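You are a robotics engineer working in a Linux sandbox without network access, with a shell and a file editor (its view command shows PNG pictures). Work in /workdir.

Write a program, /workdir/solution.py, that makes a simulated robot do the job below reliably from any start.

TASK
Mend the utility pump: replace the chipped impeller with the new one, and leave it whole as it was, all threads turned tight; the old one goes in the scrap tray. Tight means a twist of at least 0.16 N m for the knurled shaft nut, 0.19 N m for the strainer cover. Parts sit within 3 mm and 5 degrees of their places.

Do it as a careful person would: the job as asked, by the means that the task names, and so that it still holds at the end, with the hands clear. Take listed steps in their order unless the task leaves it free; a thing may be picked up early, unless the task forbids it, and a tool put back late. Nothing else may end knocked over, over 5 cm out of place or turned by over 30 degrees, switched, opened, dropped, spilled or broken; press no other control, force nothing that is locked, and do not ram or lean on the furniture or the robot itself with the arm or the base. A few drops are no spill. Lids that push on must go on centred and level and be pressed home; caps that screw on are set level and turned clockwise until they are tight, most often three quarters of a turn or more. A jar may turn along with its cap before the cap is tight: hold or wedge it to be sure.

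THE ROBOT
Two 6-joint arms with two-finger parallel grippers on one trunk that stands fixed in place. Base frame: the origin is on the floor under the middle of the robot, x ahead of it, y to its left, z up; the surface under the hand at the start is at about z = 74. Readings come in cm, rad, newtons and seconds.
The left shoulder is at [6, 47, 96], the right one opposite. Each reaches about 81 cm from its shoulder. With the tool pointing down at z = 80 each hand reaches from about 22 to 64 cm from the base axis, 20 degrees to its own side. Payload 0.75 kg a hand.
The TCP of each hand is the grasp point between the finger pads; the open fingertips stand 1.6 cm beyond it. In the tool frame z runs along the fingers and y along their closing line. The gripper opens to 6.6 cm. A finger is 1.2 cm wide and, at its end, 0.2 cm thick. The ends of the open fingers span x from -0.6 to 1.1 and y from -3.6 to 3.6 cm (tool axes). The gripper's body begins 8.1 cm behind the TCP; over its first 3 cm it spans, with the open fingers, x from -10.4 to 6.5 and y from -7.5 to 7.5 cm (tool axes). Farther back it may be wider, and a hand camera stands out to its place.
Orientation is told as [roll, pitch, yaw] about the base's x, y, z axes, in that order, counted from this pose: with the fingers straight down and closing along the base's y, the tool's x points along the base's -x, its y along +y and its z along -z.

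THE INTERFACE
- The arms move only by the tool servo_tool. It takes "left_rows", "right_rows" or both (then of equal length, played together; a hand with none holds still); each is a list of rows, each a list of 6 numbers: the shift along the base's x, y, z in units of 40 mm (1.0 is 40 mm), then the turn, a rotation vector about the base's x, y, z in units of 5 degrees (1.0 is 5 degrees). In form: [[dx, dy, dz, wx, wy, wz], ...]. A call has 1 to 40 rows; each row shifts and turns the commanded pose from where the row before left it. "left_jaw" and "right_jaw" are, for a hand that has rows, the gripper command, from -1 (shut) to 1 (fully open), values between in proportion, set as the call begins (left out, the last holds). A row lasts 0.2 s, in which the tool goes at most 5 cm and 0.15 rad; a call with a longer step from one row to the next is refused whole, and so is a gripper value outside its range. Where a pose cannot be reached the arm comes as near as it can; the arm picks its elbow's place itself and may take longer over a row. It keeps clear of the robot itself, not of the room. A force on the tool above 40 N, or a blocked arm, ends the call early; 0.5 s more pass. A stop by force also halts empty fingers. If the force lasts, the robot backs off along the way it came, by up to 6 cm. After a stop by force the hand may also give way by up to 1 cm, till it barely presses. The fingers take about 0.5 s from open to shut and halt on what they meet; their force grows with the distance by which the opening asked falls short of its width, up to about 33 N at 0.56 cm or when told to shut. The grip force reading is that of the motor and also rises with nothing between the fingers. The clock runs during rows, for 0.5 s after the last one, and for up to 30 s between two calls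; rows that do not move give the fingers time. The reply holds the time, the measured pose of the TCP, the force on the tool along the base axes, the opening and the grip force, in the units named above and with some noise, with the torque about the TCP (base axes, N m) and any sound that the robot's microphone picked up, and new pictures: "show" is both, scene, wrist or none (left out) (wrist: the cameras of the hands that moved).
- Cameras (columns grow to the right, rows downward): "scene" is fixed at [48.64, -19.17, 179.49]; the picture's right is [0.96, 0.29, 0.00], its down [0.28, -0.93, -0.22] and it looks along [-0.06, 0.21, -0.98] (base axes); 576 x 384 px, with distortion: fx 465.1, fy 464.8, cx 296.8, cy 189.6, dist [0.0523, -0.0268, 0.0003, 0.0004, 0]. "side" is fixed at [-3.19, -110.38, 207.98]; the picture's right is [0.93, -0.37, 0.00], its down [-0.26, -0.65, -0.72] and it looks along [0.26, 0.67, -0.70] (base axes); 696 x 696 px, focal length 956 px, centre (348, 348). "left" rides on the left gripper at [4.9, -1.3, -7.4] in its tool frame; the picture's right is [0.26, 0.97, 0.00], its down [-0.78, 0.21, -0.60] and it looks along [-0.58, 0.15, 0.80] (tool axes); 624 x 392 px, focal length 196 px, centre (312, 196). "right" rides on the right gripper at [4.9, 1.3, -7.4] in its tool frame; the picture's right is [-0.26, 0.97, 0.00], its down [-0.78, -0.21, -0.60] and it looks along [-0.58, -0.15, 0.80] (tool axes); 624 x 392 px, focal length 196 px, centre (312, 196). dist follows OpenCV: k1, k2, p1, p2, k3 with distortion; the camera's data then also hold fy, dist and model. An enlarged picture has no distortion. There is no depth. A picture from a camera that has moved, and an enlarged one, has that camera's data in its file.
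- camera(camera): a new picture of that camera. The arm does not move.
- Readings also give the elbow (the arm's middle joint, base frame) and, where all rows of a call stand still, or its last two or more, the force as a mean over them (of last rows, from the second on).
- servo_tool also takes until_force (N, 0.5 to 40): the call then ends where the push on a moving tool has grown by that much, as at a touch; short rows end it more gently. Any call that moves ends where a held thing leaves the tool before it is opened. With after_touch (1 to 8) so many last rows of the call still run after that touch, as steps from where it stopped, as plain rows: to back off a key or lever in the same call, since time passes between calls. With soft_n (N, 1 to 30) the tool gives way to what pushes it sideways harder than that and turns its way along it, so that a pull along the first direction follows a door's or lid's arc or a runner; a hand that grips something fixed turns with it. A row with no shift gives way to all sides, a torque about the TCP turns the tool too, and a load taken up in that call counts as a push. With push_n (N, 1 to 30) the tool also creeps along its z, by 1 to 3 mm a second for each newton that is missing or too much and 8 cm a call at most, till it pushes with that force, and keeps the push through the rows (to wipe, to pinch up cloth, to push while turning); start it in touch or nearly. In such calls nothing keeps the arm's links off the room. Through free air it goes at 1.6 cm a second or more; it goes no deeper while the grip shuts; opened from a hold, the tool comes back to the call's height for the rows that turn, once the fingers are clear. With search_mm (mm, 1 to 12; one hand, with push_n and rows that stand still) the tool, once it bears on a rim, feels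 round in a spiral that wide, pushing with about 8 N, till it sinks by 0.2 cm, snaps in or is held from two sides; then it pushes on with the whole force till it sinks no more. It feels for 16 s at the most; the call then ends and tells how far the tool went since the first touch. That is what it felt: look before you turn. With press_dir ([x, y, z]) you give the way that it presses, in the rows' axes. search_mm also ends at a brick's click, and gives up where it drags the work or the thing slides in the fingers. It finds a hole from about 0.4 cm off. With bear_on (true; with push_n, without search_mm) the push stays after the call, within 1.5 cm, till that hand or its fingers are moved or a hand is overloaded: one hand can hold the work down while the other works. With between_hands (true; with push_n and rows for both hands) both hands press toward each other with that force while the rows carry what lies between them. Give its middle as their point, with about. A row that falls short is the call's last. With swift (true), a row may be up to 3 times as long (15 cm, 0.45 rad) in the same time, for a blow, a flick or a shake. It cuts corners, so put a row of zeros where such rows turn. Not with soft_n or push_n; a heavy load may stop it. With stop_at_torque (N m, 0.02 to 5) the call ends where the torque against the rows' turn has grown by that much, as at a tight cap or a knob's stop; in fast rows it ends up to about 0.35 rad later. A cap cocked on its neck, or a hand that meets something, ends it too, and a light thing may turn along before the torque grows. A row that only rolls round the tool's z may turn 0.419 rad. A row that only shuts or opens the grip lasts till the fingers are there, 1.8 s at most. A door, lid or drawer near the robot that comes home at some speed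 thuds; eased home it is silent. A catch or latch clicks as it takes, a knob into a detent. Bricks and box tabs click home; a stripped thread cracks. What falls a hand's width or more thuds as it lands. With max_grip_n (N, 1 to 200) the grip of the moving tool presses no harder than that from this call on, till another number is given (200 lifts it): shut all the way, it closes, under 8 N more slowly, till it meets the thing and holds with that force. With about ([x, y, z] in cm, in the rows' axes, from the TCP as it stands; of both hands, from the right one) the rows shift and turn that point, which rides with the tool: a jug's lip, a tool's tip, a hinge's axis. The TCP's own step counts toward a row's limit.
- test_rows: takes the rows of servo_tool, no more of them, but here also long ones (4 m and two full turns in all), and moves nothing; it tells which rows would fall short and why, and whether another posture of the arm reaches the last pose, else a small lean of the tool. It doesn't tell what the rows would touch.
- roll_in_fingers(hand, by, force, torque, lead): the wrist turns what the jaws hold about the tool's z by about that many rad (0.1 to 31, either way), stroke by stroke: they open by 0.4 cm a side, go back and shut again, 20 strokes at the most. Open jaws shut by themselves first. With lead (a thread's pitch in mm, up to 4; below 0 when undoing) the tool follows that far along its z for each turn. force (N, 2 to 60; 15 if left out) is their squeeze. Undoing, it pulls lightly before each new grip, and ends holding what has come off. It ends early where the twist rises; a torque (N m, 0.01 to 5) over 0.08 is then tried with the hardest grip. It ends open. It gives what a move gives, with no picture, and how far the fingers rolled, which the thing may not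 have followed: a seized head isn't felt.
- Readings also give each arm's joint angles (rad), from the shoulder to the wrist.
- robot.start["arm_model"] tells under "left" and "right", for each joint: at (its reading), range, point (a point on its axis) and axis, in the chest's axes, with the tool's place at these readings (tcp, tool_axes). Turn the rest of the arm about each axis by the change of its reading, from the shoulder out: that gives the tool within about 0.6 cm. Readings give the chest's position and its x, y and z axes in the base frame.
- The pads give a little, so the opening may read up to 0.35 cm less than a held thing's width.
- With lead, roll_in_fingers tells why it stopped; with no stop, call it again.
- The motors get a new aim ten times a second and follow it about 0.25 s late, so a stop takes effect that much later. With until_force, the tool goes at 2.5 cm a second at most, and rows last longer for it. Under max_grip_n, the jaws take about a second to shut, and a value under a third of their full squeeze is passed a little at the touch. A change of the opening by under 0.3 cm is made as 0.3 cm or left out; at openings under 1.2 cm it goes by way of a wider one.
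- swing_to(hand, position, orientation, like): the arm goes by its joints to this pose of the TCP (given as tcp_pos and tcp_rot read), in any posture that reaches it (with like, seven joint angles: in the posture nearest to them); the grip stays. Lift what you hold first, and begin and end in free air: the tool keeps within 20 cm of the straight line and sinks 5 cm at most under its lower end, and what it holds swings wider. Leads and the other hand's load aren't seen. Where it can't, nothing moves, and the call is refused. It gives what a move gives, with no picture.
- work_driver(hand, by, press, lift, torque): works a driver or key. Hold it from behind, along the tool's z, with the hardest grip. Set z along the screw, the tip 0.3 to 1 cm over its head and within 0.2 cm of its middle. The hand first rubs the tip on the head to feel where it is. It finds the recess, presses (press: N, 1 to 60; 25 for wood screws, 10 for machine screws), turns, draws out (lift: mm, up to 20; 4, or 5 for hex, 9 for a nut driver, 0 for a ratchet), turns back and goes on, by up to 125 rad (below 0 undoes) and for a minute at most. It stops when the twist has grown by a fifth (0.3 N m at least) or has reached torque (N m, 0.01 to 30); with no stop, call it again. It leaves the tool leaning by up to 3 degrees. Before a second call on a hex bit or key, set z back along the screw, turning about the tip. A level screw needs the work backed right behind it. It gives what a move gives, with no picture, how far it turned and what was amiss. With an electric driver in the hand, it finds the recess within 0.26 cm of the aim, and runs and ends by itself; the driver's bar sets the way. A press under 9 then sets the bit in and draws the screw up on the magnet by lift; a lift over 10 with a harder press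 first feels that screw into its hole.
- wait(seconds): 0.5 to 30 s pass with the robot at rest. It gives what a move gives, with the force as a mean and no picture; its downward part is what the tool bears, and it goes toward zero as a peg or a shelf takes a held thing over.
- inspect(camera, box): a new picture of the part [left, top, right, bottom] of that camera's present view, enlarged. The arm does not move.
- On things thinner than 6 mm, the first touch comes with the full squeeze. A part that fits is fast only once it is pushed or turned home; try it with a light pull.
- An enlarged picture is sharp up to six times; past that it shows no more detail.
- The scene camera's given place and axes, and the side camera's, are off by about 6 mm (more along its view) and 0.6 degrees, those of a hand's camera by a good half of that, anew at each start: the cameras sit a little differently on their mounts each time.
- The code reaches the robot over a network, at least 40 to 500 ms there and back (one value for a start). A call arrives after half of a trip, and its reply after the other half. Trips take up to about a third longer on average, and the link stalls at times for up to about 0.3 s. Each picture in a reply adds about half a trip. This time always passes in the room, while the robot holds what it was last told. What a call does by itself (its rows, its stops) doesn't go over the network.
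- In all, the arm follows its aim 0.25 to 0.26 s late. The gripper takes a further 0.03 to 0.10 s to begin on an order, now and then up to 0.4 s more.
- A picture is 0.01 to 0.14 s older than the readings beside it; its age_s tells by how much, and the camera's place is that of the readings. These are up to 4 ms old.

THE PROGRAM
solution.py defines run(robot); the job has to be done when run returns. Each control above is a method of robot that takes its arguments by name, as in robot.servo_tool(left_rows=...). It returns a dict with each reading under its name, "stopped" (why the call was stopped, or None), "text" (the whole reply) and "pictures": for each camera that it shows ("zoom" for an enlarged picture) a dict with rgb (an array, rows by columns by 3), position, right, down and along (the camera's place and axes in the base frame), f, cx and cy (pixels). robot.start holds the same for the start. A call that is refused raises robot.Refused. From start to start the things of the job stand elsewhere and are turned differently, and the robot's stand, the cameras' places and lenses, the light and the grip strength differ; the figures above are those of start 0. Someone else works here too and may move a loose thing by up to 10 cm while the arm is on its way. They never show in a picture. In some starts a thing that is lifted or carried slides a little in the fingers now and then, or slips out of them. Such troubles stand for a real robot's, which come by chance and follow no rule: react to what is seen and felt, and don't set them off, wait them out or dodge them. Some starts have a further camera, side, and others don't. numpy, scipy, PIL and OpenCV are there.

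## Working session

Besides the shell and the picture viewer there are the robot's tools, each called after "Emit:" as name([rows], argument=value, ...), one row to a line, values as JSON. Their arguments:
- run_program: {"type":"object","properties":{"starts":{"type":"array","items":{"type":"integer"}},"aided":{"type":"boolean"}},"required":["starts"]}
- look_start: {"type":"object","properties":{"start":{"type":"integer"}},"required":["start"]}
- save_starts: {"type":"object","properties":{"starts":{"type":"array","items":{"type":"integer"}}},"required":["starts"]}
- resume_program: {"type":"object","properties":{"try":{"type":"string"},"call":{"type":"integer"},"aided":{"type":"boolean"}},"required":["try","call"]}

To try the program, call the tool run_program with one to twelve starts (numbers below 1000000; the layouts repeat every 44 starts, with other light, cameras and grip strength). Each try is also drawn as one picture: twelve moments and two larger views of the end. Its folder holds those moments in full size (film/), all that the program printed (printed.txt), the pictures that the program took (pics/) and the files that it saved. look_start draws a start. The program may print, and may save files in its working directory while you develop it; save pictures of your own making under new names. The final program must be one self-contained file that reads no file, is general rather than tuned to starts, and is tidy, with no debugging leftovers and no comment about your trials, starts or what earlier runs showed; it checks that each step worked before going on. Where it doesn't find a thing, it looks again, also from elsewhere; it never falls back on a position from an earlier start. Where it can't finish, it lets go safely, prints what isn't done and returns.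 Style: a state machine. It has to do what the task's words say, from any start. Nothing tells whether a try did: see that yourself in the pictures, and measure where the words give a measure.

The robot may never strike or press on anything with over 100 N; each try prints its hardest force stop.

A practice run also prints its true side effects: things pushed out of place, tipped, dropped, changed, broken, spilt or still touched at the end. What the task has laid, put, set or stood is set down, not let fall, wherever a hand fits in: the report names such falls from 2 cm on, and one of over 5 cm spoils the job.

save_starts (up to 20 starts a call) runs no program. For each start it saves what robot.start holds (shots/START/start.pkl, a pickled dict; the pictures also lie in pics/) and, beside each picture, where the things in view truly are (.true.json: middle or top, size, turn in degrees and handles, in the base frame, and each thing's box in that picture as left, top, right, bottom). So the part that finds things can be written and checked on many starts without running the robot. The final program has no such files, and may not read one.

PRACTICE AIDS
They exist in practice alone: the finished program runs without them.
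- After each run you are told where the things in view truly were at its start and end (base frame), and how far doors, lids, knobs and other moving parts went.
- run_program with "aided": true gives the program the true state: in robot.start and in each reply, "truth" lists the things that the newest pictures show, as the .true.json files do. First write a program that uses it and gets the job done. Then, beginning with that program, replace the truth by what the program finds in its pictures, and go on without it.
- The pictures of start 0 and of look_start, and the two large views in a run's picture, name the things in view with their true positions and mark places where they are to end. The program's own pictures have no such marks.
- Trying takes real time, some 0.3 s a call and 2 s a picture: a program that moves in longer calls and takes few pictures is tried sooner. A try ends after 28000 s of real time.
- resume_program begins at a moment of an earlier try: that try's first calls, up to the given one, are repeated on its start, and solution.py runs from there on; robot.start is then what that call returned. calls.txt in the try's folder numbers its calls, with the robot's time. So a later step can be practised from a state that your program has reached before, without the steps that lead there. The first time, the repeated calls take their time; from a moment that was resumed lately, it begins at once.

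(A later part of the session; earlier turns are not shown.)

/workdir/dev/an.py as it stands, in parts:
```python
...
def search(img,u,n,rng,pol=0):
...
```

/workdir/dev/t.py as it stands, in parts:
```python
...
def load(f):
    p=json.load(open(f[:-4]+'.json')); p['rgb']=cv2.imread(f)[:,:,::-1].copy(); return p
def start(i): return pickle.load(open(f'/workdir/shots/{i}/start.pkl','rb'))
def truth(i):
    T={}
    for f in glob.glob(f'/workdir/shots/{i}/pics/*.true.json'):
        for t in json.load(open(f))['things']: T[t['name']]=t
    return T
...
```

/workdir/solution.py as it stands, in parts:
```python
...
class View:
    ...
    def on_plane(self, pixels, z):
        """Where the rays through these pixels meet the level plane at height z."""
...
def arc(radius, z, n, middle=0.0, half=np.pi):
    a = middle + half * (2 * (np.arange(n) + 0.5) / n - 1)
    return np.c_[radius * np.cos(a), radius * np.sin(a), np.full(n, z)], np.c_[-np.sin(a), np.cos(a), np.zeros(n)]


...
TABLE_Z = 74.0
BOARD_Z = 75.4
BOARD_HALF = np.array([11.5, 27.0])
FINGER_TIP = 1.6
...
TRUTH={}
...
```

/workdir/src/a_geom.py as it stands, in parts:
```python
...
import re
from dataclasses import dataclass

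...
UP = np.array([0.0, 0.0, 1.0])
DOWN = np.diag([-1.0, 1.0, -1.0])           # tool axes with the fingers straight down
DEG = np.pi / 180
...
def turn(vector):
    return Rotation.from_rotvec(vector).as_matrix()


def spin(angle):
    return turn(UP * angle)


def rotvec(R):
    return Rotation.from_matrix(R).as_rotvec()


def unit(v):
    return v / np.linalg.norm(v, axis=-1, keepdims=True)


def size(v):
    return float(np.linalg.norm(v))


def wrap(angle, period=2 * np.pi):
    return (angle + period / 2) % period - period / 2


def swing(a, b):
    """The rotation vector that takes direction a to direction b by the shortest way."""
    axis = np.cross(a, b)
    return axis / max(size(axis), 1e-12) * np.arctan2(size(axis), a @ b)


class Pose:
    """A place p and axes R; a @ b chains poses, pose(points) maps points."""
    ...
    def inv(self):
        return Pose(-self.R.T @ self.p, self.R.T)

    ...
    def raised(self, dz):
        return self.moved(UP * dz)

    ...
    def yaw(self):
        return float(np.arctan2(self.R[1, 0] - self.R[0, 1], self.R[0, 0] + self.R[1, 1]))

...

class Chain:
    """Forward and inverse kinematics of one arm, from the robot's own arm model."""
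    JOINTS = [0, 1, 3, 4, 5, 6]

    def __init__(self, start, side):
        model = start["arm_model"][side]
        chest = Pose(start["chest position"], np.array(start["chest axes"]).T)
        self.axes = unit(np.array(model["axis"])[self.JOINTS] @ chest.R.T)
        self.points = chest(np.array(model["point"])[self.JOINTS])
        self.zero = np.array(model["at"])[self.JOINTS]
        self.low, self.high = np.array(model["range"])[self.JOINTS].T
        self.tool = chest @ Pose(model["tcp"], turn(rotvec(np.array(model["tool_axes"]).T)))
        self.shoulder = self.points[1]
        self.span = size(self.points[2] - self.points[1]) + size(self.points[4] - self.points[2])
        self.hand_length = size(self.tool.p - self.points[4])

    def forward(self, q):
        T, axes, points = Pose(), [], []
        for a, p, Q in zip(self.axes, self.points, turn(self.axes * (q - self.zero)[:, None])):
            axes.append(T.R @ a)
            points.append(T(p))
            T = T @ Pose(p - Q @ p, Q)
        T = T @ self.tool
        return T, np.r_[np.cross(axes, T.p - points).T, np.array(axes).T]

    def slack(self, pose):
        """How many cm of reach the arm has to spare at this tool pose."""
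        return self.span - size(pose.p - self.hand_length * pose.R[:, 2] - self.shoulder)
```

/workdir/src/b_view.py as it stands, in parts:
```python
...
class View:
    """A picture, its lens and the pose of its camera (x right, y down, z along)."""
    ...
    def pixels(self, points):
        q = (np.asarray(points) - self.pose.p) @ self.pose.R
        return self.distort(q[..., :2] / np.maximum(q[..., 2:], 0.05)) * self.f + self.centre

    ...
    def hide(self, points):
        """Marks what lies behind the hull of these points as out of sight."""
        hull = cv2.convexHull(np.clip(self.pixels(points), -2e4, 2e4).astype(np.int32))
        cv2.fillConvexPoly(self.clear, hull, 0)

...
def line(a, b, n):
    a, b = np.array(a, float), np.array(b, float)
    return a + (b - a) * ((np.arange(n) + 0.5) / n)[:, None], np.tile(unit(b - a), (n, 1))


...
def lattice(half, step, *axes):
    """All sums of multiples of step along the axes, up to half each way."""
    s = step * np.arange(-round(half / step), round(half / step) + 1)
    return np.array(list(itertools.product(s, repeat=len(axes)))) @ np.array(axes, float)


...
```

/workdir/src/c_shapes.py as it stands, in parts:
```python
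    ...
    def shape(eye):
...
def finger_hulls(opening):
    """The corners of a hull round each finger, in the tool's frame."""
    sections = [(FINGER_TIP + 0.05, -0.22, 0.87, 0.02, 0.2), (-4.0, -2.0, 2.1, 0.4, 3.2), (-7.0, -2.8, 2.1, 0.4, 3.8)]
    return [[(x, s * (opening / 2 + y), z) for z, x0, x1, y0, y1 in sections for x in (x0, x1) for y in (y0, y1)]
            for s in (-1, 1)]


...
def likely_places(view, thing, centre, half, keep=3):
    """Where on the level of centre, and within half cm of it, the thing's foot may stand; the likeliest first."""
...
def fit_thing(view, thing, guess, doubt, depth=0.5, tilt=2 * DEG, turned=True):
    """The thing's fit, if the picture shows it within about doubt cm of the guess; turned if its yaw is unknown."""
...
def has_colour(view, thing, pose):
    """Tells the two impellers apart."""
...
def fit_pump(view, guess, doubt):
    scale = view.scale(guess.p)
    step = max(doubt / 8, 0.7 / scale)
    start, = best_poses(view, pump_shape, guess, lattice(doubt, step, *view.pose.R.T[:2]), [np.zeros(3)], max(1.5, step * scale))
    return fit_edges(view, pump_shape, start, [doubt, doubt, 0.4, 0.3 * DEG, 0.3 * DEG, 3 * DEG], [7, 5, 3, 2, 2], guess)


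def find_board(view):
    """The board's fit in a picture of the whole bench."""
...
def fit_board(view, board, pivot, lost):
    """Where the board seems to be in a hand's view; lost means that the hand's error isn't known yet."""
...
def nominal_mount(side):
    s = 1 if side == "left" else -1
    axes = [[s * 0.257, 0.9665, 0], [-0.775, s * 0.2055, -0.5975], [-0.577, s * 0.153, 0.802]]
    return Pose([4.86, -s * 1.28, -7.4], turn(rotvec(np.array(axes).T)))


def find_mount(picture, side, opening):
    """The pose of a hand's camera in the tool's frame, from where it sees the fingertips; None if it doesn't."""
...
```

```bash
cd /workdir && cat > src/e_hand.py <<'E'


# ---------------------------------------------------------------- cameras and hands

PAD_DEPTH = 1.0         # how far beyond the TCP the pads take a part
STROKE = 5.48           # the wrist's turn between two grips


class Setback(Exception):
    """A step didn't work."""


def tool_pose(p, yaw, lean=(0, 0, 0)):
    """The pose of a tool that points down, is turned by yaw and then leant by a rotation vector."""
    return Pose(p, turn(np.array(lean, float)) @ spin(yaw) @ DOWN)


def pad_point(part):
    return np.array([part.ahead, 0.04, PAD_DEPTH])


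def grasp_pose(part, foot, yaw, lean=0.0):
    """The tool's pose round a part that stands at foot; it leans back about the fingers' closing line."""
    R = spin(yaw) @ turn([0, -lean, 0]) @ DOWN
    return Pose(foot + UP * (part.pinch + 0.4 * np.sin(lean)) - R @ pad_point(part), R)


def gripper_points(opening):
    """Points on the outside of the fingers, the body and the camera, in the tool's frame."""
    fingers = [(0.3 + x * (0.55 + 0.25 * d), opening / 2 + 0.25 + 0.46 * d, FINGER_TIP - d)
               for d in (0, 1, 2.5, 4, 6) for x in (-1, 0, 1)]
    body = [(x, y, -8.1) for x, y in ((2.3, 7.5), (-2.3, 7.5), (0, 7.5), (-3, 4), (-7, 2.9), (-10.4, 2.9), (-10.4, 0))]
    half = np.array(fingers + body + [(6.5, 0, -6.2), (6.2, 2.8, -6.2), (3.5, 3.5, -6.2)])
    return np.r_[half, half * [1, -1, 1]]


def clearance(points, posts):
    """How far points stay from upright posts, given as rows of x, y, radius and top."""
    across = np.linalg.norm(points[..., None, :2] - posts[:, :2], axis=-1) - posts[:, 2]
    return np.maximum(across, points[..., None, 2] - posts[:, 3]).min(axis=(-1, -2))


class Link:
    """The robot, with its newest readings."""

    def __init__(self, robot):
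        self.robot, self.start, self.readings = robot, robot.start, dict(robot.start)

    def call(self, control, **arguments):
        reply = getattr(self.robot, control)(**arguments)
        self.readings.update(reply)
        return reply


class Camera:
    def __init__(self, link, name):
        self.link, self.name = link, name

    def placed(self, picture):
        return View(picture)

    def zoom(self, box):
        return self.link.call("inspect", camera=self.name, box=[int(round(b)) for b in box])["pictures"]["zoom"]

    def view(self, points=None):
        """A new picture; given points, it is enlarged as far as it holds them."""
        if points is not None:
            whole = self.placed(self.link.start["pictures"][self.name])
            frame, u = np.array([whole.width, whole.height]), np.clip(whole.pixels(points), 0, [whole.width, whole.height])
            reach = frame * max((np.ptp(u, axis=0) / frame).max() / 2, 1 / 12)
            if reach[0] < 0.45 * frame[0]:
                middle = np.clip((u.min(0) + u.max(0)) / 2, reach, frame - reach)
                return self.placed(self.zoom([*(middle - reach), *(middle + reach)]))
        return self.placed(self.link.call("camera", camera=self.name)["pictures"][self.name])


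class Hand(Camera):
    """One arm. Poses are true ones: the readings are corrected by what the hand's camera sees of the board."""

    def __init__(self, link, side):
        super().__init__(link, side)
        model = link.start["arm_model"][side]
        chest = Pose(link.start["chest position"], np.array(link.start["chest axes"]).T)
        self.shoulder, elbow, wrist = chest(np.array(model["point"])[[1, 3, 5]])
        self.span = size(elbow - self.shoulder) + size(wrist - elbow)
        self.length = size(chest(model["tcp"]) - wrist)
        self.home = tool_pose(self.shoulder + [24, 0, 8], 0)
        self.mount = nominal_mount(side)
        self.offset, self.twist, self.lost = np.zeros(3), np.eye(3), True
        self.aim, self.adrift = self.read, False        # the commanded pose; a pushing call shifts it unseen
        self.load, self.grip = None, None               # the part in the fingers and its pose in the tool's frame

    def value(self, name):
        return self.link.readings[f"{self.name}_{name}"]

    @property
    def read(self):
        return Pose(self.value("tcp_pos"), Rotation.from_euler("xyz", self.value("tcp_rot")).as_matrix() @ DOWN)

    @property
    def pose(self):
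        return Pose(self.read.p + self.offset, self.twist @ self.read.R)

    @property
    def opening(self):
        return self.value("gripper_width")

    def as_read(self, pose):
        return Pose(pose.p - self.offset, self.twist.T @ pose.R)

    # ---- seeing

    def placed(self, picture):
        view = View(picture, self.pose @ self.mount)
        for hull in finger_hulls(self.opening):
            view.hide(self.pose(hull))
        return view

    def calibrate(self):
        width, height = self.link.start["pictures"][self.name]["rgb"].shape[1::-1]
        mount = find_mount(self.zoom([0.34 * width, 0.27 * height, 0.66 * width, 0.59 * height]), self.name, self.opening)
        self.mount = mount or self.mount
        return mount is not None

    def locate(self, board):
        """Corrects the hand's pose by the board's outline, if enough of it is in sight."""
        view = self.view()
        if self.load:
            view.hide(self.load.hull(self.pose @ self.grip, 0.2))
        fit = fit_board(view, board, self.pose.p, self.lost)
        if np.sum(fit.agree >= 8) < (3 if self.lost else 2) or fit.count < (60 if self.lost else 35):
            return False
        true = board @ fit.pose.inv() @ self.pose
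        self.offset, self.twist, self.lost = true.p - self.read.p, true.R @ self.read.R.T, False
        return True

    def lookout(self, point, R):
        """The tool pose with these axes from which a point is seen well clear of the fingers."""
        return self.eased(Pose(point - R @ self.mount([0, -10.3, 19.4]), R))

    # ---- reach

    def heading(self, p):
        """The yaw that the tool has at p with its last joint in the middle."""
        return float(np.arctan2(*(p - self.shoulder)[1::-1]))

    def split(self, pose):
        """A tool pose's yaw, as the last joint can reach it, and its lean."""
        lean = swing(-UP, pose.R[:, 2])
        heading = self.heading(pose.p)
        return heading + wrap(Pose(R=turn(-lean) @ pose.R @ DOWN).yaw - heading), lean

    def slack(self, pose):
        """How many cm of reach the arm has to spare at this pose."""
        read = self.as_read(pose)
        return self.span - size(read.p - self.length * read.R[:, 2] - self.shoulder)

    def eased(self, pose, point=(0, 0, 0)):
        """The pose, leant about a point of the tool toward the shoulder as far as the arm needs to reach it."""
        axis = np.cross(UP, unit((self.shoulder - pose.p) * [1, 1, 0]))
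        for _ in range(8):
            short = 0.8 - self.slack(pose)
            if short > 0.02:
                pose = pose.moved(rotation=axis * min(short / self.length, 0.1), pivot=pose(point))
        return pose

    def placing(self, foot, yaw):
        """The tool's pose that has the load stand level at foot, turned by yaw."""
        return self.eased(Pose(foot, spin(yaw)) @ self.grip.inv(), self.grip.p)

    def load_yaw(self, yaw):
        """The yaw of the level load when the tool has this one."""
        R = self.grip.R.T
        return yaw - Pose(R=turn(-swing(-UP, R[:, 2])) @ R @ DOWN).yaw

    def outline(self):
        points = gripper_points(self.opening)
        return np.r_[points, self.load.hull(self.grip)] if self.load else points

    # ---- moving

    def follow(self, aims, rest=0, opening=None, **options):
        """Runs through commanded poses, one a row; gives why the robot stopped early, if it did."""
        path = [self.aim, *aims]
        path += path[-1:] * rest
        rows = [[*((b.p - a.p) / 4), *(rotvec(b.R @ a.R.T) / (5 * DEG))] for a, b in zip(path, path[1:])]
        if opening is not None:
            options[f"{self.name}_jaw"] = float(np.clip(opening / 3.3 - 1, -1, 1))
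        for first in range(0, len(rows), 40):
            stopped = self.link.call("servo_tool", **{f"{self.name}_rows": rows[first:first + 40]}, **options)["stopped"]
            last = min(first + 40, len(rows))
            self.aim, self.adrift = path[last], self.adrift or "push_n" in options
            if stopped:
                row = re.search(r"row (\d+)", stopped)
                k = min(first + int(row[1]), last) if row else last
                self.aim = self.read if "measured" in stopped else self.reached(path[k - 1], path[k])
                return stopped
        return None

    def reached(self, a, b):
        """The pose on a row's line that lies nearest to the measured one."""
        row = np.r_[b.p - a.p, 20 * rotvec(b.R @ a.R.T)]
        got = np.r_[self.read.p - a.p, 20 * rotvec(self.read.R @ a.R.T)]
        row *= got @ row / max(row @ row, 1e-9)
        return a.moved(row[:3], row[3:] / 20)

    def way(self, a, b, step):
        """Poses from a to b, at most step cm apart, that keep the last joint within its range."""
        (yaw0, lean0), (yaw1, lean1) = self.split(a), self.split(b)
        n = int(max(size(b.p - a.p) / step, (abs(yaw1 - yaw0) + size(lean1 - lean0)) / 0.13)) + 1
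        return [tool_pose(a.p + s * (b.p - a.p), yaw0 + s * (yaw1 - yaw0), lean0 + s * (lean1 - lean0))
                for s in np.arange(1, n + 1) / n]

    def go(self, target, step=3.0, **options):
        if self.adrift:
            self.aim, self.adrift = Pose(self.read.p, self.aim.R), False
        return self.follow(self.way(self.aim, self.as_read(target), step), 1, **options)

    def nudge(self, shift=(0, 0, 0), rotation=(0, 0, 0), step=0.4):
        return self.follow(self.way(self.aim, self.aim.moved(shift, rotation), step), 1)

    def level(self, target, angle=0.9 * DEG):
        """Leads the soft wrist into the target's orientation."""
        for _ in range(5):
            rotation = rotvec(target.R @ self.pose.R.T)
            if size(rotation) > angle:
                self.nudge(rotation=0.8 * rotation)

    def settle(self, target, point, across=0.1, along=0.18):
        """Leads a point of the tool to its target by adding what the soft arm falls short to the command."""
        lag, moved = self.aim.p - self.read.p, 1.0
        for _ in range(16):
            shift, strain = target(point) - self.pose(point), self.aim.p - self.read.p - lag
            if size(shift[:2]) < across and abs(shift[2]) < along:
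                return True
            if size(strain[:2]) > 1.2 or abs(strain[2]) > 2.2:
                break
            dz = 0.0
            if abs(shift[2]) > 0.7 * along and (size(shift[:2]) < 0.3 or shift[2] < -2.2 or shift[2] > 0):
                dz = np.clip(0.7 * shift[2] + 0.12 * np.sign(shift[2]) * (moved < 0.02), -1.2, 1.2)
            z = self.pose.p[2]
            self.nudge([*(0.8 * shift[:2]), dz])
            moved = abs(self.pose.p[2] - z) if dz else 1.0
        shift = target(point) - self.pose(point)
        return size(shift[:2]) < 2 * across and abs(shift[2]) < 2 * along

    def lower(self, foot, across, first=0.0):
        """Steps the load down onto foot until it rests; first is how much higher it may meet something."""
        idle, waited = 0.0, 0
        for _ in range(45):
            shift, z = foot - self.pose(self.grip.p), self.pose.p[2]
            height = -shift[2]
            aligned = size(shift[:2]) < across + 0.3 * max(height - first - 0.6, 0) or height < first - 0.2 or waited > 5
            dz = -np.clip(0.5 * (height - first), 0.35, 1.2) if aligned or idle else 0.0
            touching = idle and height < first + 0.3
            self.nudge([*(0.8 * shift[:2] * (not touching)), dz])
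            self.check_load()
            idle, waited = (idle - dz if z - self.pose.p[2] < 0.05 else 0.0), (0 if dz else waited + 1)
            if idle > (1.0 if height < first + 0.45 else 2.0) or height < -1.0:
                break
        self.nudge(UP * 0.4 * idle)
        return self.pose(self.grip.p)[2] - foot[2]

    def roll(self, angle, rise=0.0, step=0.25, rest=1, **options):
        """Turns the last joint, counter-clockwise from above, and rises by so many cm meanwhile."""
        n, axis = int(abs(angle) / step) + 1, -self.aim.R[:, 2]
        aims = [self.aim.moved(UP * rise * s, axis * angle * s) for s in np.arange(1, n + 1) / n]
        try:
            return self.follow(aims, rest, **options)
        except self.link.robot.Refused:
            if step < 0.15:
                raise
            return self.roll(angle, rise, 0.14, rest, **options)

    def roll_to(self, yaw, **options):
        return self.roll(yaw - self.split(self.pose)[0], **options)

    def wiggle(self, force):
        """Turns the load to and fro while pulling it up with this force, or pressing it down with a negative one."""
        pivot = self.aim(self.grip.p)
        aims = [self.aim.moved(rotation=UP * 4.5 * DEG * np.sin(k * np.pi / 4), pivot=pivot) for k in range(1, 17)]
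        self.follow(aims, 1, push_n=abs(force), press_dir=[0, 0, np.sign(force)])
        self.check_load()

    def comes_away(self):
        """Whether the load follows a light pull."""
        z = self.pose.p[2]
        self.follow([], 10, push_n=3, press_dir=[0, 0, 1])
        self.check_load()
        return self.pose.p[2] - z > 0.4

    def twist_step(self):
        """Turns a little clockwise and gives the torque against it."""
        self.roll(-2.5 * DEG, rest=2)
        return self.value("moment")[2]

    # ---- holding

    def grab(self, part, pose):
        """Shuts the fingers on a part that stands at pose, and tells whether they have it."""
        grip = self.pose.inv() @ pose
        self.follow([], 3, opening=0)
        if abs(self.opening - part.width) > 0.2:
            self.follow([], 3, opening=part.gape)
            return False
        self.load, self.grip = part, grip.moved([0, pad_point(part)[1] - grip([0, 0, part.pinch])[1], 0])
        return True

    def let_go(self, gape, rise=2.0):
        self.load = None
        self.follow([self.aim] * 3 + self.way(self.aim, self.aim.raised(rise), 1.0), 1, opening=gape)

    def check_load(self):
        if self.load and self.opening < self.load.width - 0.7:
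            part, self.load = self.load, None
            raise Setback(f"the {part.name} has left the fingers")
E
python3 - <<'E'
s=open('/workdir/src/a_geom.py').read()
s=s[:s.index("\n\nclass Chain:")]
open('/workdir/src/a_geom.py','w').write(s)
E
tail -5 src/a_geom.py; python3 - <<'E'
import pickle,numpy as np
s=pickle.load(open('/workdir/shots/0/start.pkl','rb')); m=s['arm_model']['left']; print(np.round(m['point'],1),m['range'],m['tcp'],m['at']); print({k:(type(v),getattr(v,'shape',None)) for k,v in s['pictures']['left'].items()})
E
```

```text
        return float(np.arctan2(self.R[1, 0] - self.R[0, 1], self.R[0, 0] + self.R[1, 1]))

    @property
    def tilt(self):
        return float(np.arccos(np.clip(self.R[2, 2], -1, 1)))
[[ 6.  47.  -4.8]
 [ 6.  47.   0. ]
 [ 6.  47.   0. ]
 [14.2 36.7 27.6]
 [26.7 21.1 27.9]
 [32.9 13.2 28. ]
 [32.8 13.4 17.6]] [[-3.05433, 3.05433], [-1.81514, 1.22173], [0.0, 0.0], [0.03491, 3.10669], [-3.05433, 3.05433], [-1.8326, 2.19911], [-3.05433, 3.05433]] [32.67, 13.58, 8.07] [0.8971, 0.24993, 0.00017, 1.30603, 0.00035, 1.60727, 0.89361]
{'position': (<class 'numpy.ndarray'>, (3,)), 'right': (<class 'numpy.ndarray'>, (3,)), 'down': (<class 'numpy.ndarray'>, (3,)), 'along': (<class 'numpy.ndarray'>, (3,)), 'f': (<class 'float'>, None), 'cx': (<class 'float'>, None), 'cy': (<class 'float'>, None), 'age_s': (<class 'float'>, None), 'rgb': (<class 'numpy.ndarray'>, (392, 624, 3))}
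```

```bash
cd /workdir && python3 - <<'E'
s=open('/workdir/src/e_hand.py').read()
s=s.replace('''    """A step didn't work."""
''','''    """A step didn't work."""


class Dropped(Setback):
    def __init__(self, part, place):
        super().__init__(f"the {part.name} has left the fingers")
        self.part, self.place = part, place
''').replace('''            raise Setback(f"the {part.name} has left the fingers")''','''            raise Dropped(part, self.pose(self.grip.p))''')
open('/workdir/src/e_hand.py','w').write(s)
E
cat > src/f_bench.py <<'E'


# ---------------------------------------------------------------- the bench: what is where, and moving things about

LEANS = np.array([0, 10, 20, 30]) * DEG


class Bench:
    def __init__(self, robot):
        self.link = Link(robot)
        self.hands = [Hand(self.link, side) for side in ("left", "right")]
        self.cameras = [Camera(self.link, name) for name in ("scene", "side") if name in robot.start["pictures"]]
        self.worker = self.scrapper = None          # the hands that reach the pump and the tray
        self.board = self.pump = None
        self.mounted = {OLD, NUT, COVER}
        self.places = {}                            # where each loose thing was last seen
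        self.uneven = []                            # spots of the board where nothing can be set down
        self.vanes = {}                             # how whole each pair of an impeller's vanes looks

    def holder(self, part):
        return next((hand for hand in self.hands if hand.load is part), None)

    def taker(self, part):
        return self.scrapper if part is OLD else self.worker

    def height(self, pose):
        return pose.p[2] - self.pump.p[2]

    # ---- room to move

    def posts(self, but=None):
        """The pump and the loose things as upright posts."""
        x, y, z = self.pump.p
        posts = [(x, y, 8.3, BOARD_Z + 2.2), (x, y, 5.7, z + 0.4), (*self.pump([7, 0, 0])[:2], 2.2, z),
                 (x, y, COVER.radius, z + COVER.height) if COVER in self.mounted else (x, y, 3.6, z + SHAFT_TOP + 0.3)]
        return np.array(posts + [(*pose.p[:2], thing.radius, pose.p[2] + thing.height)
                                 for thing, pose in self.places.items()
                                 if thing is not but and thing not in self.mounted and not self.holder(thing)])

    def surroundings(self, part, foot):
        """The posts that count for a grasp at foot; beyond the board's far edge something tall may stand."""
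        fence = [(*self.board([BOARD_HALF[0] + 500 + gap, 0, 0])[:2], 500, top) for gap, top in ((2, 80), (4.5, 86), (6.5, 102))]
        return np.r_[self.posts(part)[4 if foot[2] > self.pump.p[2] - 1 else 0:], fence]

    def merit(self, hand, tool, part, posts):
        """The least of the room round the open gripper and the reach to spare, in cm, up to 2."""
        return min(clearance(tool(gripper_points(part.gape)), posts), hand.slack(tool) - 0.5, 2.0)

    def cleared(self, hand, poses, floor):
        """By how much these poses have to be raised to keep the hand clear of things and above a floor."""
        points = np.array([pose(hand.outline()) for pose in poses])
        rise = max(floor - points[..., 2].min(), 0.0)
        while clearance(points + UP * rise, self.posts()) < 2.0:
            rise += 0.5
        return rise

    def travel(self, hand, target, **options):
        """Goes up as far as needed, across and down."""
        here, stops = hand.pose, []
        if size((target.p - here.p)[:2]) > 1.5 or size(rotvec(target.R @ here.R.T)) > 10 * DEG:
            top = max(here.p[2], target.p[2])
            ends = [pose.raised(top - pose.p[2]) for pose in (here, target)]
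            rise = self.cleared(hand, ends[:1] + hand.way(*ends, 3.0), BOARD_Z + COVER.height + 1.5)
            stops = [hand.eased(end.raised(rise)) for end, pose in zip(ends, (here, target))
                     if end.p[2] + rise - pose.p[2] > 0.5]
        for stop in stops + [target]:
            stopped = hand.go(stop, **options)
            hand.check_load()
            if stopped:
                raise Setback(f"the {hand.name} hand was stopped on its way")
            if stop is not target and stop.p[2] - hand.pose.p[2] > 0.8:
                hand.nudge(UP * (stop.p[2] - hand.pose.p[2]), step=1.0)

    def send_home(self, *hands):
        for hand in hands:
            if size(hand.pose.p - hand.home.p) > 5:
                self.travel(hand, hand.home)

    def bring(self, hand, target, **options):
        """Takes one hand to work, with the other out of its way."""
        self.send_home(*(other for other in self.hands if other is not hand))
        self.travel(hand, target, **options)

    def look_from(self, hand, point, R):
        pose = hand.lookout(point, R)
        self.bring(hand, hand.eased(pose.raised(self.cleared(hand, [pose], BOARD_Z + 6))))

    # ---- looking

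    def support(self, view, thing, foot):
        """Where along the line of sight the thing stands: on the board or beside it."""
        face = foot + UP * thing.face
        on_board = np.all(np.abs(self.board.inv()(view.on_plane(face, BOARD_Z + thing.face))[:2]) < BOARD_HALF)
        return view.on_plane(face, (BOARD_Z if on_board and thing is not TRAY else TABLE_Z) + thing.face) - UP * thing.face

    def search(self, camera, thing, centre, half):
        """Looks for a thing on the level of centre and notes where it is; gives whether it was there."""
        view = camera.view(centre + lattice(half + thing.radius, half + thing.radius, *np.eye(3)[:2]))
        for foot in likely_places(view, thing, centre, half, 4):
            guess = Pose(foot if foot[2] > BOARD_Z + 5 else self.support(view, thing, foot))
            if self.examine(camera, thing, guess, 0.3 + 0.15 * thing.radius, 1.0):
                return True
        return False

    def examine(self, camera, thing, guess, doubt, depth):
        """Looks closely at a thing and notes where it is; gives whether it was there."""
        view = camera.view(thing.hull(guess, doubt + 0.4))
        load = getattr(camera, "load", None)
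        if load:
            view.hide(load.hull(camera.pose @ camera.grip, 0.2))
        fit = fit_thing(view, thing, guess, doubt, depth)
        if fit.share < 0.52 or fit.count < 25 or not has_colour(view, thing, fit.pose):
            return False
        self.note(thing, fit)
        return True

    def note(self, thing, fit):
        self.places[thing] = fit.pose
        if thing.shape is impeller_shape:
            self.vanes[thing] = (fit.agree[:6] / np.maximum(fit.seen[:6], 1)).reshape(2, 3).min(0)

    def overlook(self, thing, centre):
        """Looks for a thing with the fixed cameras, ever wider, and then with the hands' from along the board."""
        self.send_home(*self.hands)
        for camera in self.cameras:
            if any(self.search(camera, thing, centre, half) for half in (15, 30, 60)):
                return
        for y in (0, -20, 20, -40, 40):
            point = np.array([*self.board([0, y, 0])[:2], centre[2]])
            hand = min(self.hands, key=lambda hand: size(point - hand.shoulder))
            self.look_from(hand, point + UP * 8, spin(hand.heading(point)) @ DOWN)
            if self.search(hand, thing, point, 25):
                return
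        raise Setback(f"the {thing.name} is nowhere to be seen")

    def find(self, part):
        """Brings a hand over a loose part and sees where it now is."""
        for again in (False, True):
            if again:
                self.overlook(part, np.array([*self.places[part].p[:2], BOARD_Z]))
            _, hand, tool = self.own_grasp(part) if self.own_grasp(part)[0] > 0.6 else self.any_grasp(part)
            place = self.places[part].p
            self.look_from(hand, place, tool.R)
            hand.locate(self.board)
            levels = [(np.array([*place[:2], BOARD_Z]), 14)]
            if size((place - self.pump.p)[:2]) < 10:
                levels.append((self.pump([0, 0, 1.2]), 6))
            if any(self.search(hand, part, centre, half) for centre, half in levels):
                return
        raise Setback(f"the {part.name} can't be seen from close by")

    def see_load(self, hand, view):
        """Measures how the load sits in the fingers; it may have slid or pivoted there."""
        part, guess = hand.load, hand.pose @ hand.grip
        fits = []
        for angle in np.array([0, 12, -12, 25, -25]) * DEG:
            start = guess.moved(rotation=hand.pose.R[:, 1] * angle, pivot=hand.pose(pad_point(part)))
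            fits.append(fit_thing(view, part, start, 0.6, 0.6, 6 * DEG))
            if fits[-1].share > 0.62:
                break
        fit = max(fits, key=lambda fit: fit.share)
        if fit.share < 0.4:
            raise Setback(f"the {part.name} can't be made out in the fingers")
        hand.grip = hand.pose.inv() @ fit.pose
        return fit.pose

    def feel(self, hand):
        hand.check_load()
        self.see_load(hand, hand.view(hand.load.hull(hand.pose @ hand.grip, 1.2)))

    def sight(self, part):
        """Measures the pump, and a part on it or in the hand above it, in one picture; gives the part's pose."""
        hand = self.worker
        guess = hand.pose @ hand.grip if hand.load else self.places[part]
        view = hand.view(np.r_[self.pump(arc(FLANGE_RADIUS + 0.6, 0, 12)[0]), part.hull(guess, 0.8)])
        if hand.load:
            pose = self.see_load(hand, view)
        else:
            fit = fit_thing(view, part, Pose(guess.p, spin(guess.yaw)), 0.7)
            if fit.share < 0.42:
                raise Setback(f"the {part.name} isn't to be seen on the pump")
            self.note(part, fit)
            pose = fit.pose
        view.hide(part.hull(pose, 0.1))
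        fit = fit_pump(view, self.pump, 0.7)
        if fit.count < 20 or fit.share < 0.4:
            raise Setback("the pump's flange can't be made out")
        self.pump = Pose(fit.pose.p, spin(fit.pose.yaw))
        return pose

    # ---- choosing grasps and spots

    def grasp_yaws(self, hand, part, pose):
        """The tool's yaws to choose from, each with its drawback. An impeller is taken by two vane tips."""
        heading = hand.heading(pose.p)
        if part.shape is not impeller_shape:
            return [(heading + turned, 0.2 * abs(turned)) for turned in np.arange(-150, 151, 30) * DEG]
        whole = self.vanes.get(part, np.ones(3))
        turns = [(wrap(pose.yaw + (60 * k - 91) * DEG - heading), whole.max() - whole[k % 3]) for k in range(6)]
        return [(heading + turned, 0.2 * abs(turned) + flaw) for turned, flaw in turns if abs(turned) < 2.7]

    def best_grasp(self, part, pose, hands, leans):
        """The merit, hand and tool pose of the best way to take a part that stands at pose."""
        posts, options = self.surroundings(part, pose.p), []
        for hand, lean in itertools.product(hands, leans):
            for yaw, drawback in self.grasp_yaws(hand, part, pose):
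                tool = grasp_pose(part, pose.p, yaw, lean)
                merit = self.merit(hand, tool, part, posts)
                options.append((merit - drawback - lean - (merit < 0.6), merit, hand, tool))
        return max(options, key=lambda option: option[0])[1:]

    def tray_lean(self):
        """How far the tool has to lean to reach into the tray; some lean also keeps its body back from what stands there."""
        hand, foot = self.scrapper, self.places[TRAY].p
        leans = np.arange(15, 41, 5) * DEG
        return next((lean for lean in leans if hand.slack(grasp_pose(OLD, foot, hand.heading(foot), lean)) > 2), leans[-1])

    def own_grasp(self, part, pose=None):
        """The best grasp with which the part can go straight to where it belongs."""
        leans = [0.0] if part.thread else LEANS if part is NEW else [self.tray_lean()]
        return self.best_grasp(part, pose or self.places[part], [self.taker(part)], leans)

    def any_grasp(self, part):
        return self.best_grasp(part, self.places[part], self.hands, LEANS)

    def free_spot(self, hand):
        """The foot and yaw at which to set the load down, so that it can be taken from there to where it belongs."""
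        part, options = hand.load, []
        posts = self.surroundings(part, self.board.p)
        taken = np.r_[posts, [(*spot[:2], 3.8, 100) for spot in self.uneven]]
        end = np.sign(self.board.inv()(self.worker.shoulder)[1])
        for spot in lattice(24, 2, *np.eye(3)[:2]):
            foot = self.board(spot)
            room = clearance(foot[None], taken) - part.radius
            if np.any(np.abs(spot[:2]) > BOARD_HALF - max(part.radius + 0.6, 3.4)) or room < 1.5:
                continue
            liking = 0.1 * min(room, 6) + (0.04 * min(end * spot[1], 20) - 0.03 * abs(spot[0] + 2) if part.thread else 0)
            for turned in np.arange(-90, 91, 30) * DEG:
                yaw = hand.load_yaw(hand.heading(foot) + turned)
                tool = hand.placing(foot, yaw)
                score = liking - 0.2 * abs(turned) - 6 * (tool @ hand.grip).tilt
                options.append((score, self.merit(hand, tool, part, posts) if hand.slack(tool) < 0.7 else
                                min(clearance(tool(gripper_points(part.gape)), posts), 2.0), foot, yaw))
        best = (-np.inf, None, None)
        for score, merit, foot, yaw in sorted(options, key=lambda option: -option[0] - option[1]):
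            if score + merit <= best[0]:
                break
            merit = min(merit, self.own_grasp(part, Pose(foot, spin(yaw)))[0])
            if merit > 0.8 and score + merit > best[0]:
                best = (score + merit, foot, yaw)
        if best[1] is None:
            raise Setback(f"there is no room to set the {part.name} down")
        return best[1:]

    # ---- picking up and setting down

    def pick(self, hand, part, tool):
        """Takes a part that was just found, with about this tool pose, and lifts it a little."""
        grip = tool.inv() @ Pose(self.places[part].p, spin(self.places[part].yaw))
        period = part.period if part.shape is impeller_shape else 1e-9

        def target():
            pose, yaw = self.places[part], (tool @ grip).yaw
            return hand.eased(Pose(pose.p, spin(yaw + wrap(pose.yaw - yaw, period))) @ grip.inv(), pad_point(part))

        self.bring(hand, target().raised(4.5), opening=part.gape)
        hand.level(target())
        for above in (1.6, 0.0):
            if not self.examine(hand, part, self.places[part], 0.8, 0.5):
                raise Setback(f"the {part.name} isn't where it was")
            hand.level(target(), 2 * DEG)
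            settled = hand.settle(target().raised(above), pad_point(part), along=0.5 if above else 0.18)
        if not (settled and hand.grab(part, self.places[part])):
            hand.let_go(part.gape, 5.0)
            raise Setback(f"the fingers didn't get the {part.name}")
        hand.nudge(UP * 4, step=1.0)
        self.feel(hand)

    def set_down(self, hand, foot, yaw):
        """Lowers the load onto foot from above it, and lets go once it rests there."""
        part = hand.load
        self.travel(hand, hand.placing(foot + UP * 3.5, yaw))
        self.feel(hand)
        target = hand.placing(foot, yaw)
        hand.level(target, 1.5 * DEG)
        first = part.radius * np.sin((target @ hand.grip).tilt)
        if hand.lower(foot, 0.5, first + 0.3) > first + 0.9:
            self.uneven.append(foot)
            hand.nudge(UP * 4, step=1.0)
            raise Setback(f"something is in the way of the {part.name}")
        self.places[part] = Pose([*hand.pose(hand.grip.p)[:2], foot[2]], spin((hand.pose @ hand.grip).yaw))
        hand.let_go(part.gape, 4.0)
E
cat > src/g_job.py <<'E'


# ---------------------------------------------------------------- the job

class Job(Bench):
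    """Each public method is the action of a state; it returns when its step is done, or raises Setback."""

    def survey(self, _):
        for hand in self.hands:
            hand.go(hand.home, opening=6.6)
        self.board = self._board()
        self.pump = self.board @ Pose(FLANGE)
        for hand in self.hands:
            self._acquaint(hand)
        self.overlook(COVER, self.pump.p)
        self.pump = Pose([*self.places[COVER].p[:2], self.pump.p[2]], self.pump.R)
        self.overlook(NEW, self.board.p)
        self.uneven = [self.places[NEW].p]
        self.overlook(TRAY, np.array([*self.board.p[:2], TABLE_Z]))
        self.worker = max(self.hands, key=lambda hand: hand.slack(grasp_pose(COVER, self.pump.p, 0)))
        self.scrapper = min(self.hands, key=lambda hand: size(self.places[TRAY].p - hand.shoulder))

    def _board(self):
        for camera in self.cameras:
            fit = find_board(camera.view())
            if fit.share > 0.6 and np.sum(fit.agree > 15) >= 3:
                return fit.pose
        for hand in self.hands:
            hand.go(tool_pose([24, 0.25 * hand.shoulder[1], 108], 0))
            fit = find_board(hand.view())
            hand.go(hand.home)
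            if fit.share > 0.4 and np.sum(fit.agree > 10) >= 3:
                return fit.pose
        raise Setback("the board is nowhere to be seen")

    def _acquaint(self, hand):
        """Finds where the hand's camera sits on it, and then where the hand truly is."""
        side, calibrated = np.sign(hand.shoulder[1]), False
        for x, y, yaw in ((-10, 20, 0), (-8, 16, -0.5), (-12, 24, 0.5), (-6, 12, -1.0)):
            if hand.lost or not calibrated:
                self.bring(hand, hand.eased(tool_pose(self.board([x, side * y, 26]), side * yaw)))
                calibrated = calibrated or hand.calibrate()
                hand.locate(self.board)
        if hand.lost or not calibrated:
            raise Setback(f"the {hand.name} hand can't get its bearings")

    # ---- work on the pump

    def _come_over(self, part, yaw):
        """Brings the open hand over a part on the pump and looks at it."""
        hand = self.worker
        if hand.load:
            hand.let_go(part.gape)
        if part not in self.places:
            self.places[part] = self.pump @ Pose([0, 0, part.seat])
        hover = hand.eased(grasp_pose(part, self.places[part].p + UP * 3.5, yaw), pad_point(part))
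        self.bring(hand, hover, opening=part.gape)
        hand.locate(self.board)
        hand.level(hover)
        self.sight(part)

    def _take_hold(self, part, yaw):
        """Grips a part on the pump from just above it; gives the height of its foot."""
        hand = self.worker
        for _ in range(3):
            pose = self.sight(part)
            target = hand.eased(grasp_pose(part, pose.p, yaw), pad_point(part))
            hand.level(target, 2 * DEG)
            if hand.settle(target, pad_point(part), 0.12, 0.2) and hand.grab(part, pose):
                return self.height(pose)
            hand.let_go(part.gape)
        raise Setback(f"the fingers didn't get the {part.name} on the pump")

    def _wind_back(self, part, yaw):
        self.worker.let_go(part.gape)
        self.worker.roll_to(yaw, step=0.4)

    def _lift_off(self, part):
        hand = self.worker
        self.mounted.discard(part)
        hand.nudge(UP * (SHAFT_TOP + 2.2 - self.height(hand.pose @ hand.grip)), step=0.5)
        hand.check_load()

    def _offer(self, part, yaw, hover, touch, across):
        """Brings the load over the pump and lowers it until it rests; gives its pose in the pump's frame."""
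        hand = self.worker
        self.bring(hand, hand.placing(self.pump([0, 0, hover + 1.6]), yaw))
        hand.locate(self.board)
        self.feel(hand)
        hand.level(hand.placing(self.pump([0, 0, hover + 1.0]), yaw))
        self.sight(part)
        for height in sorted({hover, min(hover, touch + 0.7)}, reverse=True):
            target = hand.placing(self.pump([0, 0, height]), yaw)
            hand.level(target, 1.5 * DEG)
            hand.settle(target, hand.grip.p, across, 0.3)
            hand.check_load()
            self.sight(part)
        hand.lower(self.pump([0, 0, touch]), across, min(hover - touch, 0.6) - 0.2)
        pose = self.sight(part)
        return self.pump.inv() @ pose

    def _back_off(self, part, why):
        self._lift_off(part)
        raise Setback(f"the {part.name} {why}")

    def unscrew(self, part):
        hand, thread = self.worker, part.thread
        yaw = hand.heading(self.pump.p) - STROKE / 2
        rise = thread.lead * STROKE / (2 * np.pi)
        self._come_over(part, yaw)
        for _ in range(int((thread.mouth - part.seat) / rise) + 6):
            height = self._take_hold(part, yaw) + rise
            hand.roll(STROKE, rise)
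            if height > thread.mouth - 0.18 and hand.opening > part.width - 0.3 and hand.comes_away():
                return self._lift_off(part)
            self.places[part] = self.places[part].raised(rise)
            self._wind_back(part, yaw)
        raise Setback(f"the {part.name} doesn't come loose")

    def pull(self, part):
        """Works the tight impeller up its hexagon by turning it to and fro."""
        hand = self.worker
        self._come_over(part, hand.heading(self.pump.p))
        self.hexagon = getattr(self, "hexagon", self.places[part].yaw - self.pump.yaw)
        yaw = min(self.grasp_yaws(hand, part, self.places[part]), key=lambda option: option[1])[0]
        hand.roll_to(yaw)
        height = self._take_hold(part, yaw)
        start = hand.pose.p[2]
        for k in range(20):
            hand.wiggle(min(5 + k / 3, 8))
            risen = hand.pose.p[2] - start
            self.places[part] = Pose(self.pump([0, 0, min(height + risen, HEX_TOP)]), self.places[part].R)
            if height + risen > HEX_TOP + 0.3 and self.height(self.sight(part)) > HEX_TOP + 0.15:
                return self._lift_off(part)
            if hand.opening < part.width - 0.25:
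                break
        raise Setback(f"the {part.name} still sits on the shaft")

    def slip_on(self, part):
        """Threads the impeller over the shaft and starts it on the hexagon."""
        hand = self.worker
        yaw = hand.load_yaw(hand.heading(self.pump.p))
        yaw += wrap(self.pump.yaw + self.hexagon - yaw, part.period)
        if self._offer(part, yaw, SHAFT_TOP + 0.5, HEX_TOP, 0.08).p[2] > HEX_TOP + 0.6:
            self._back_off(part, "rests on the shaft")
        for k in range(8):
            hand.wiggle(-5 - k / 2)
            pose = self.sight(part)
            if self.height(pose) < HEX_TOP - 0.3:
                self.mounted.add(part)
                self.places[part] = pose
                return
        self._back_off(part, "doesn't go onto the hexagon")

    def press_home(self, part):
        hand = self.worker
        if not hand.load:
            self._come_over(part, hand.split(hand.pose)[0])
            yaw = min(self.grasp_yaws(hand, part, self.places[part]), key=lambda option: option[1])[0]
            hand.roll_to(yaw)
            self._take_hold(part, yaw)
        idle = 0
        for k in range(12):
            z = hand.pose.p[2]
            hand.wiggle(-min(9 + 3 * k, 16))
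            idle = idle + 1 if z - hand.pose.p[2] < 0.03 else 0
            if idle == 2 or hand.opening < part.width - 0.25:
                break
        self.places[part] = Pose(self.pump([0, 0, part.seat]), spin(self.pump.yaw + self.hexagon))
        hand.nudge(UP * 0.5)
        hand.let_go(part.gape, 3.0)
        if self.height(self.sight(part)) > part.seat + 0.17:
            raise Setback(f"the {part.name} isn't home yet")

    def start_thread(self, part):
        """Sets the part on its thread, gives it a first turn and tries it with a light pull."""
        hand, thread = self.worker, part.thread
        yaw = hand.heading(self.pump.p) + STROKE / 2
        pose = self._offer(part, hand.load_yaw(yaw), SHAFT_TOP + (0.9 if part is COVER else 0.5), thread.mouth, thread.play / 2.5)

        def entered():
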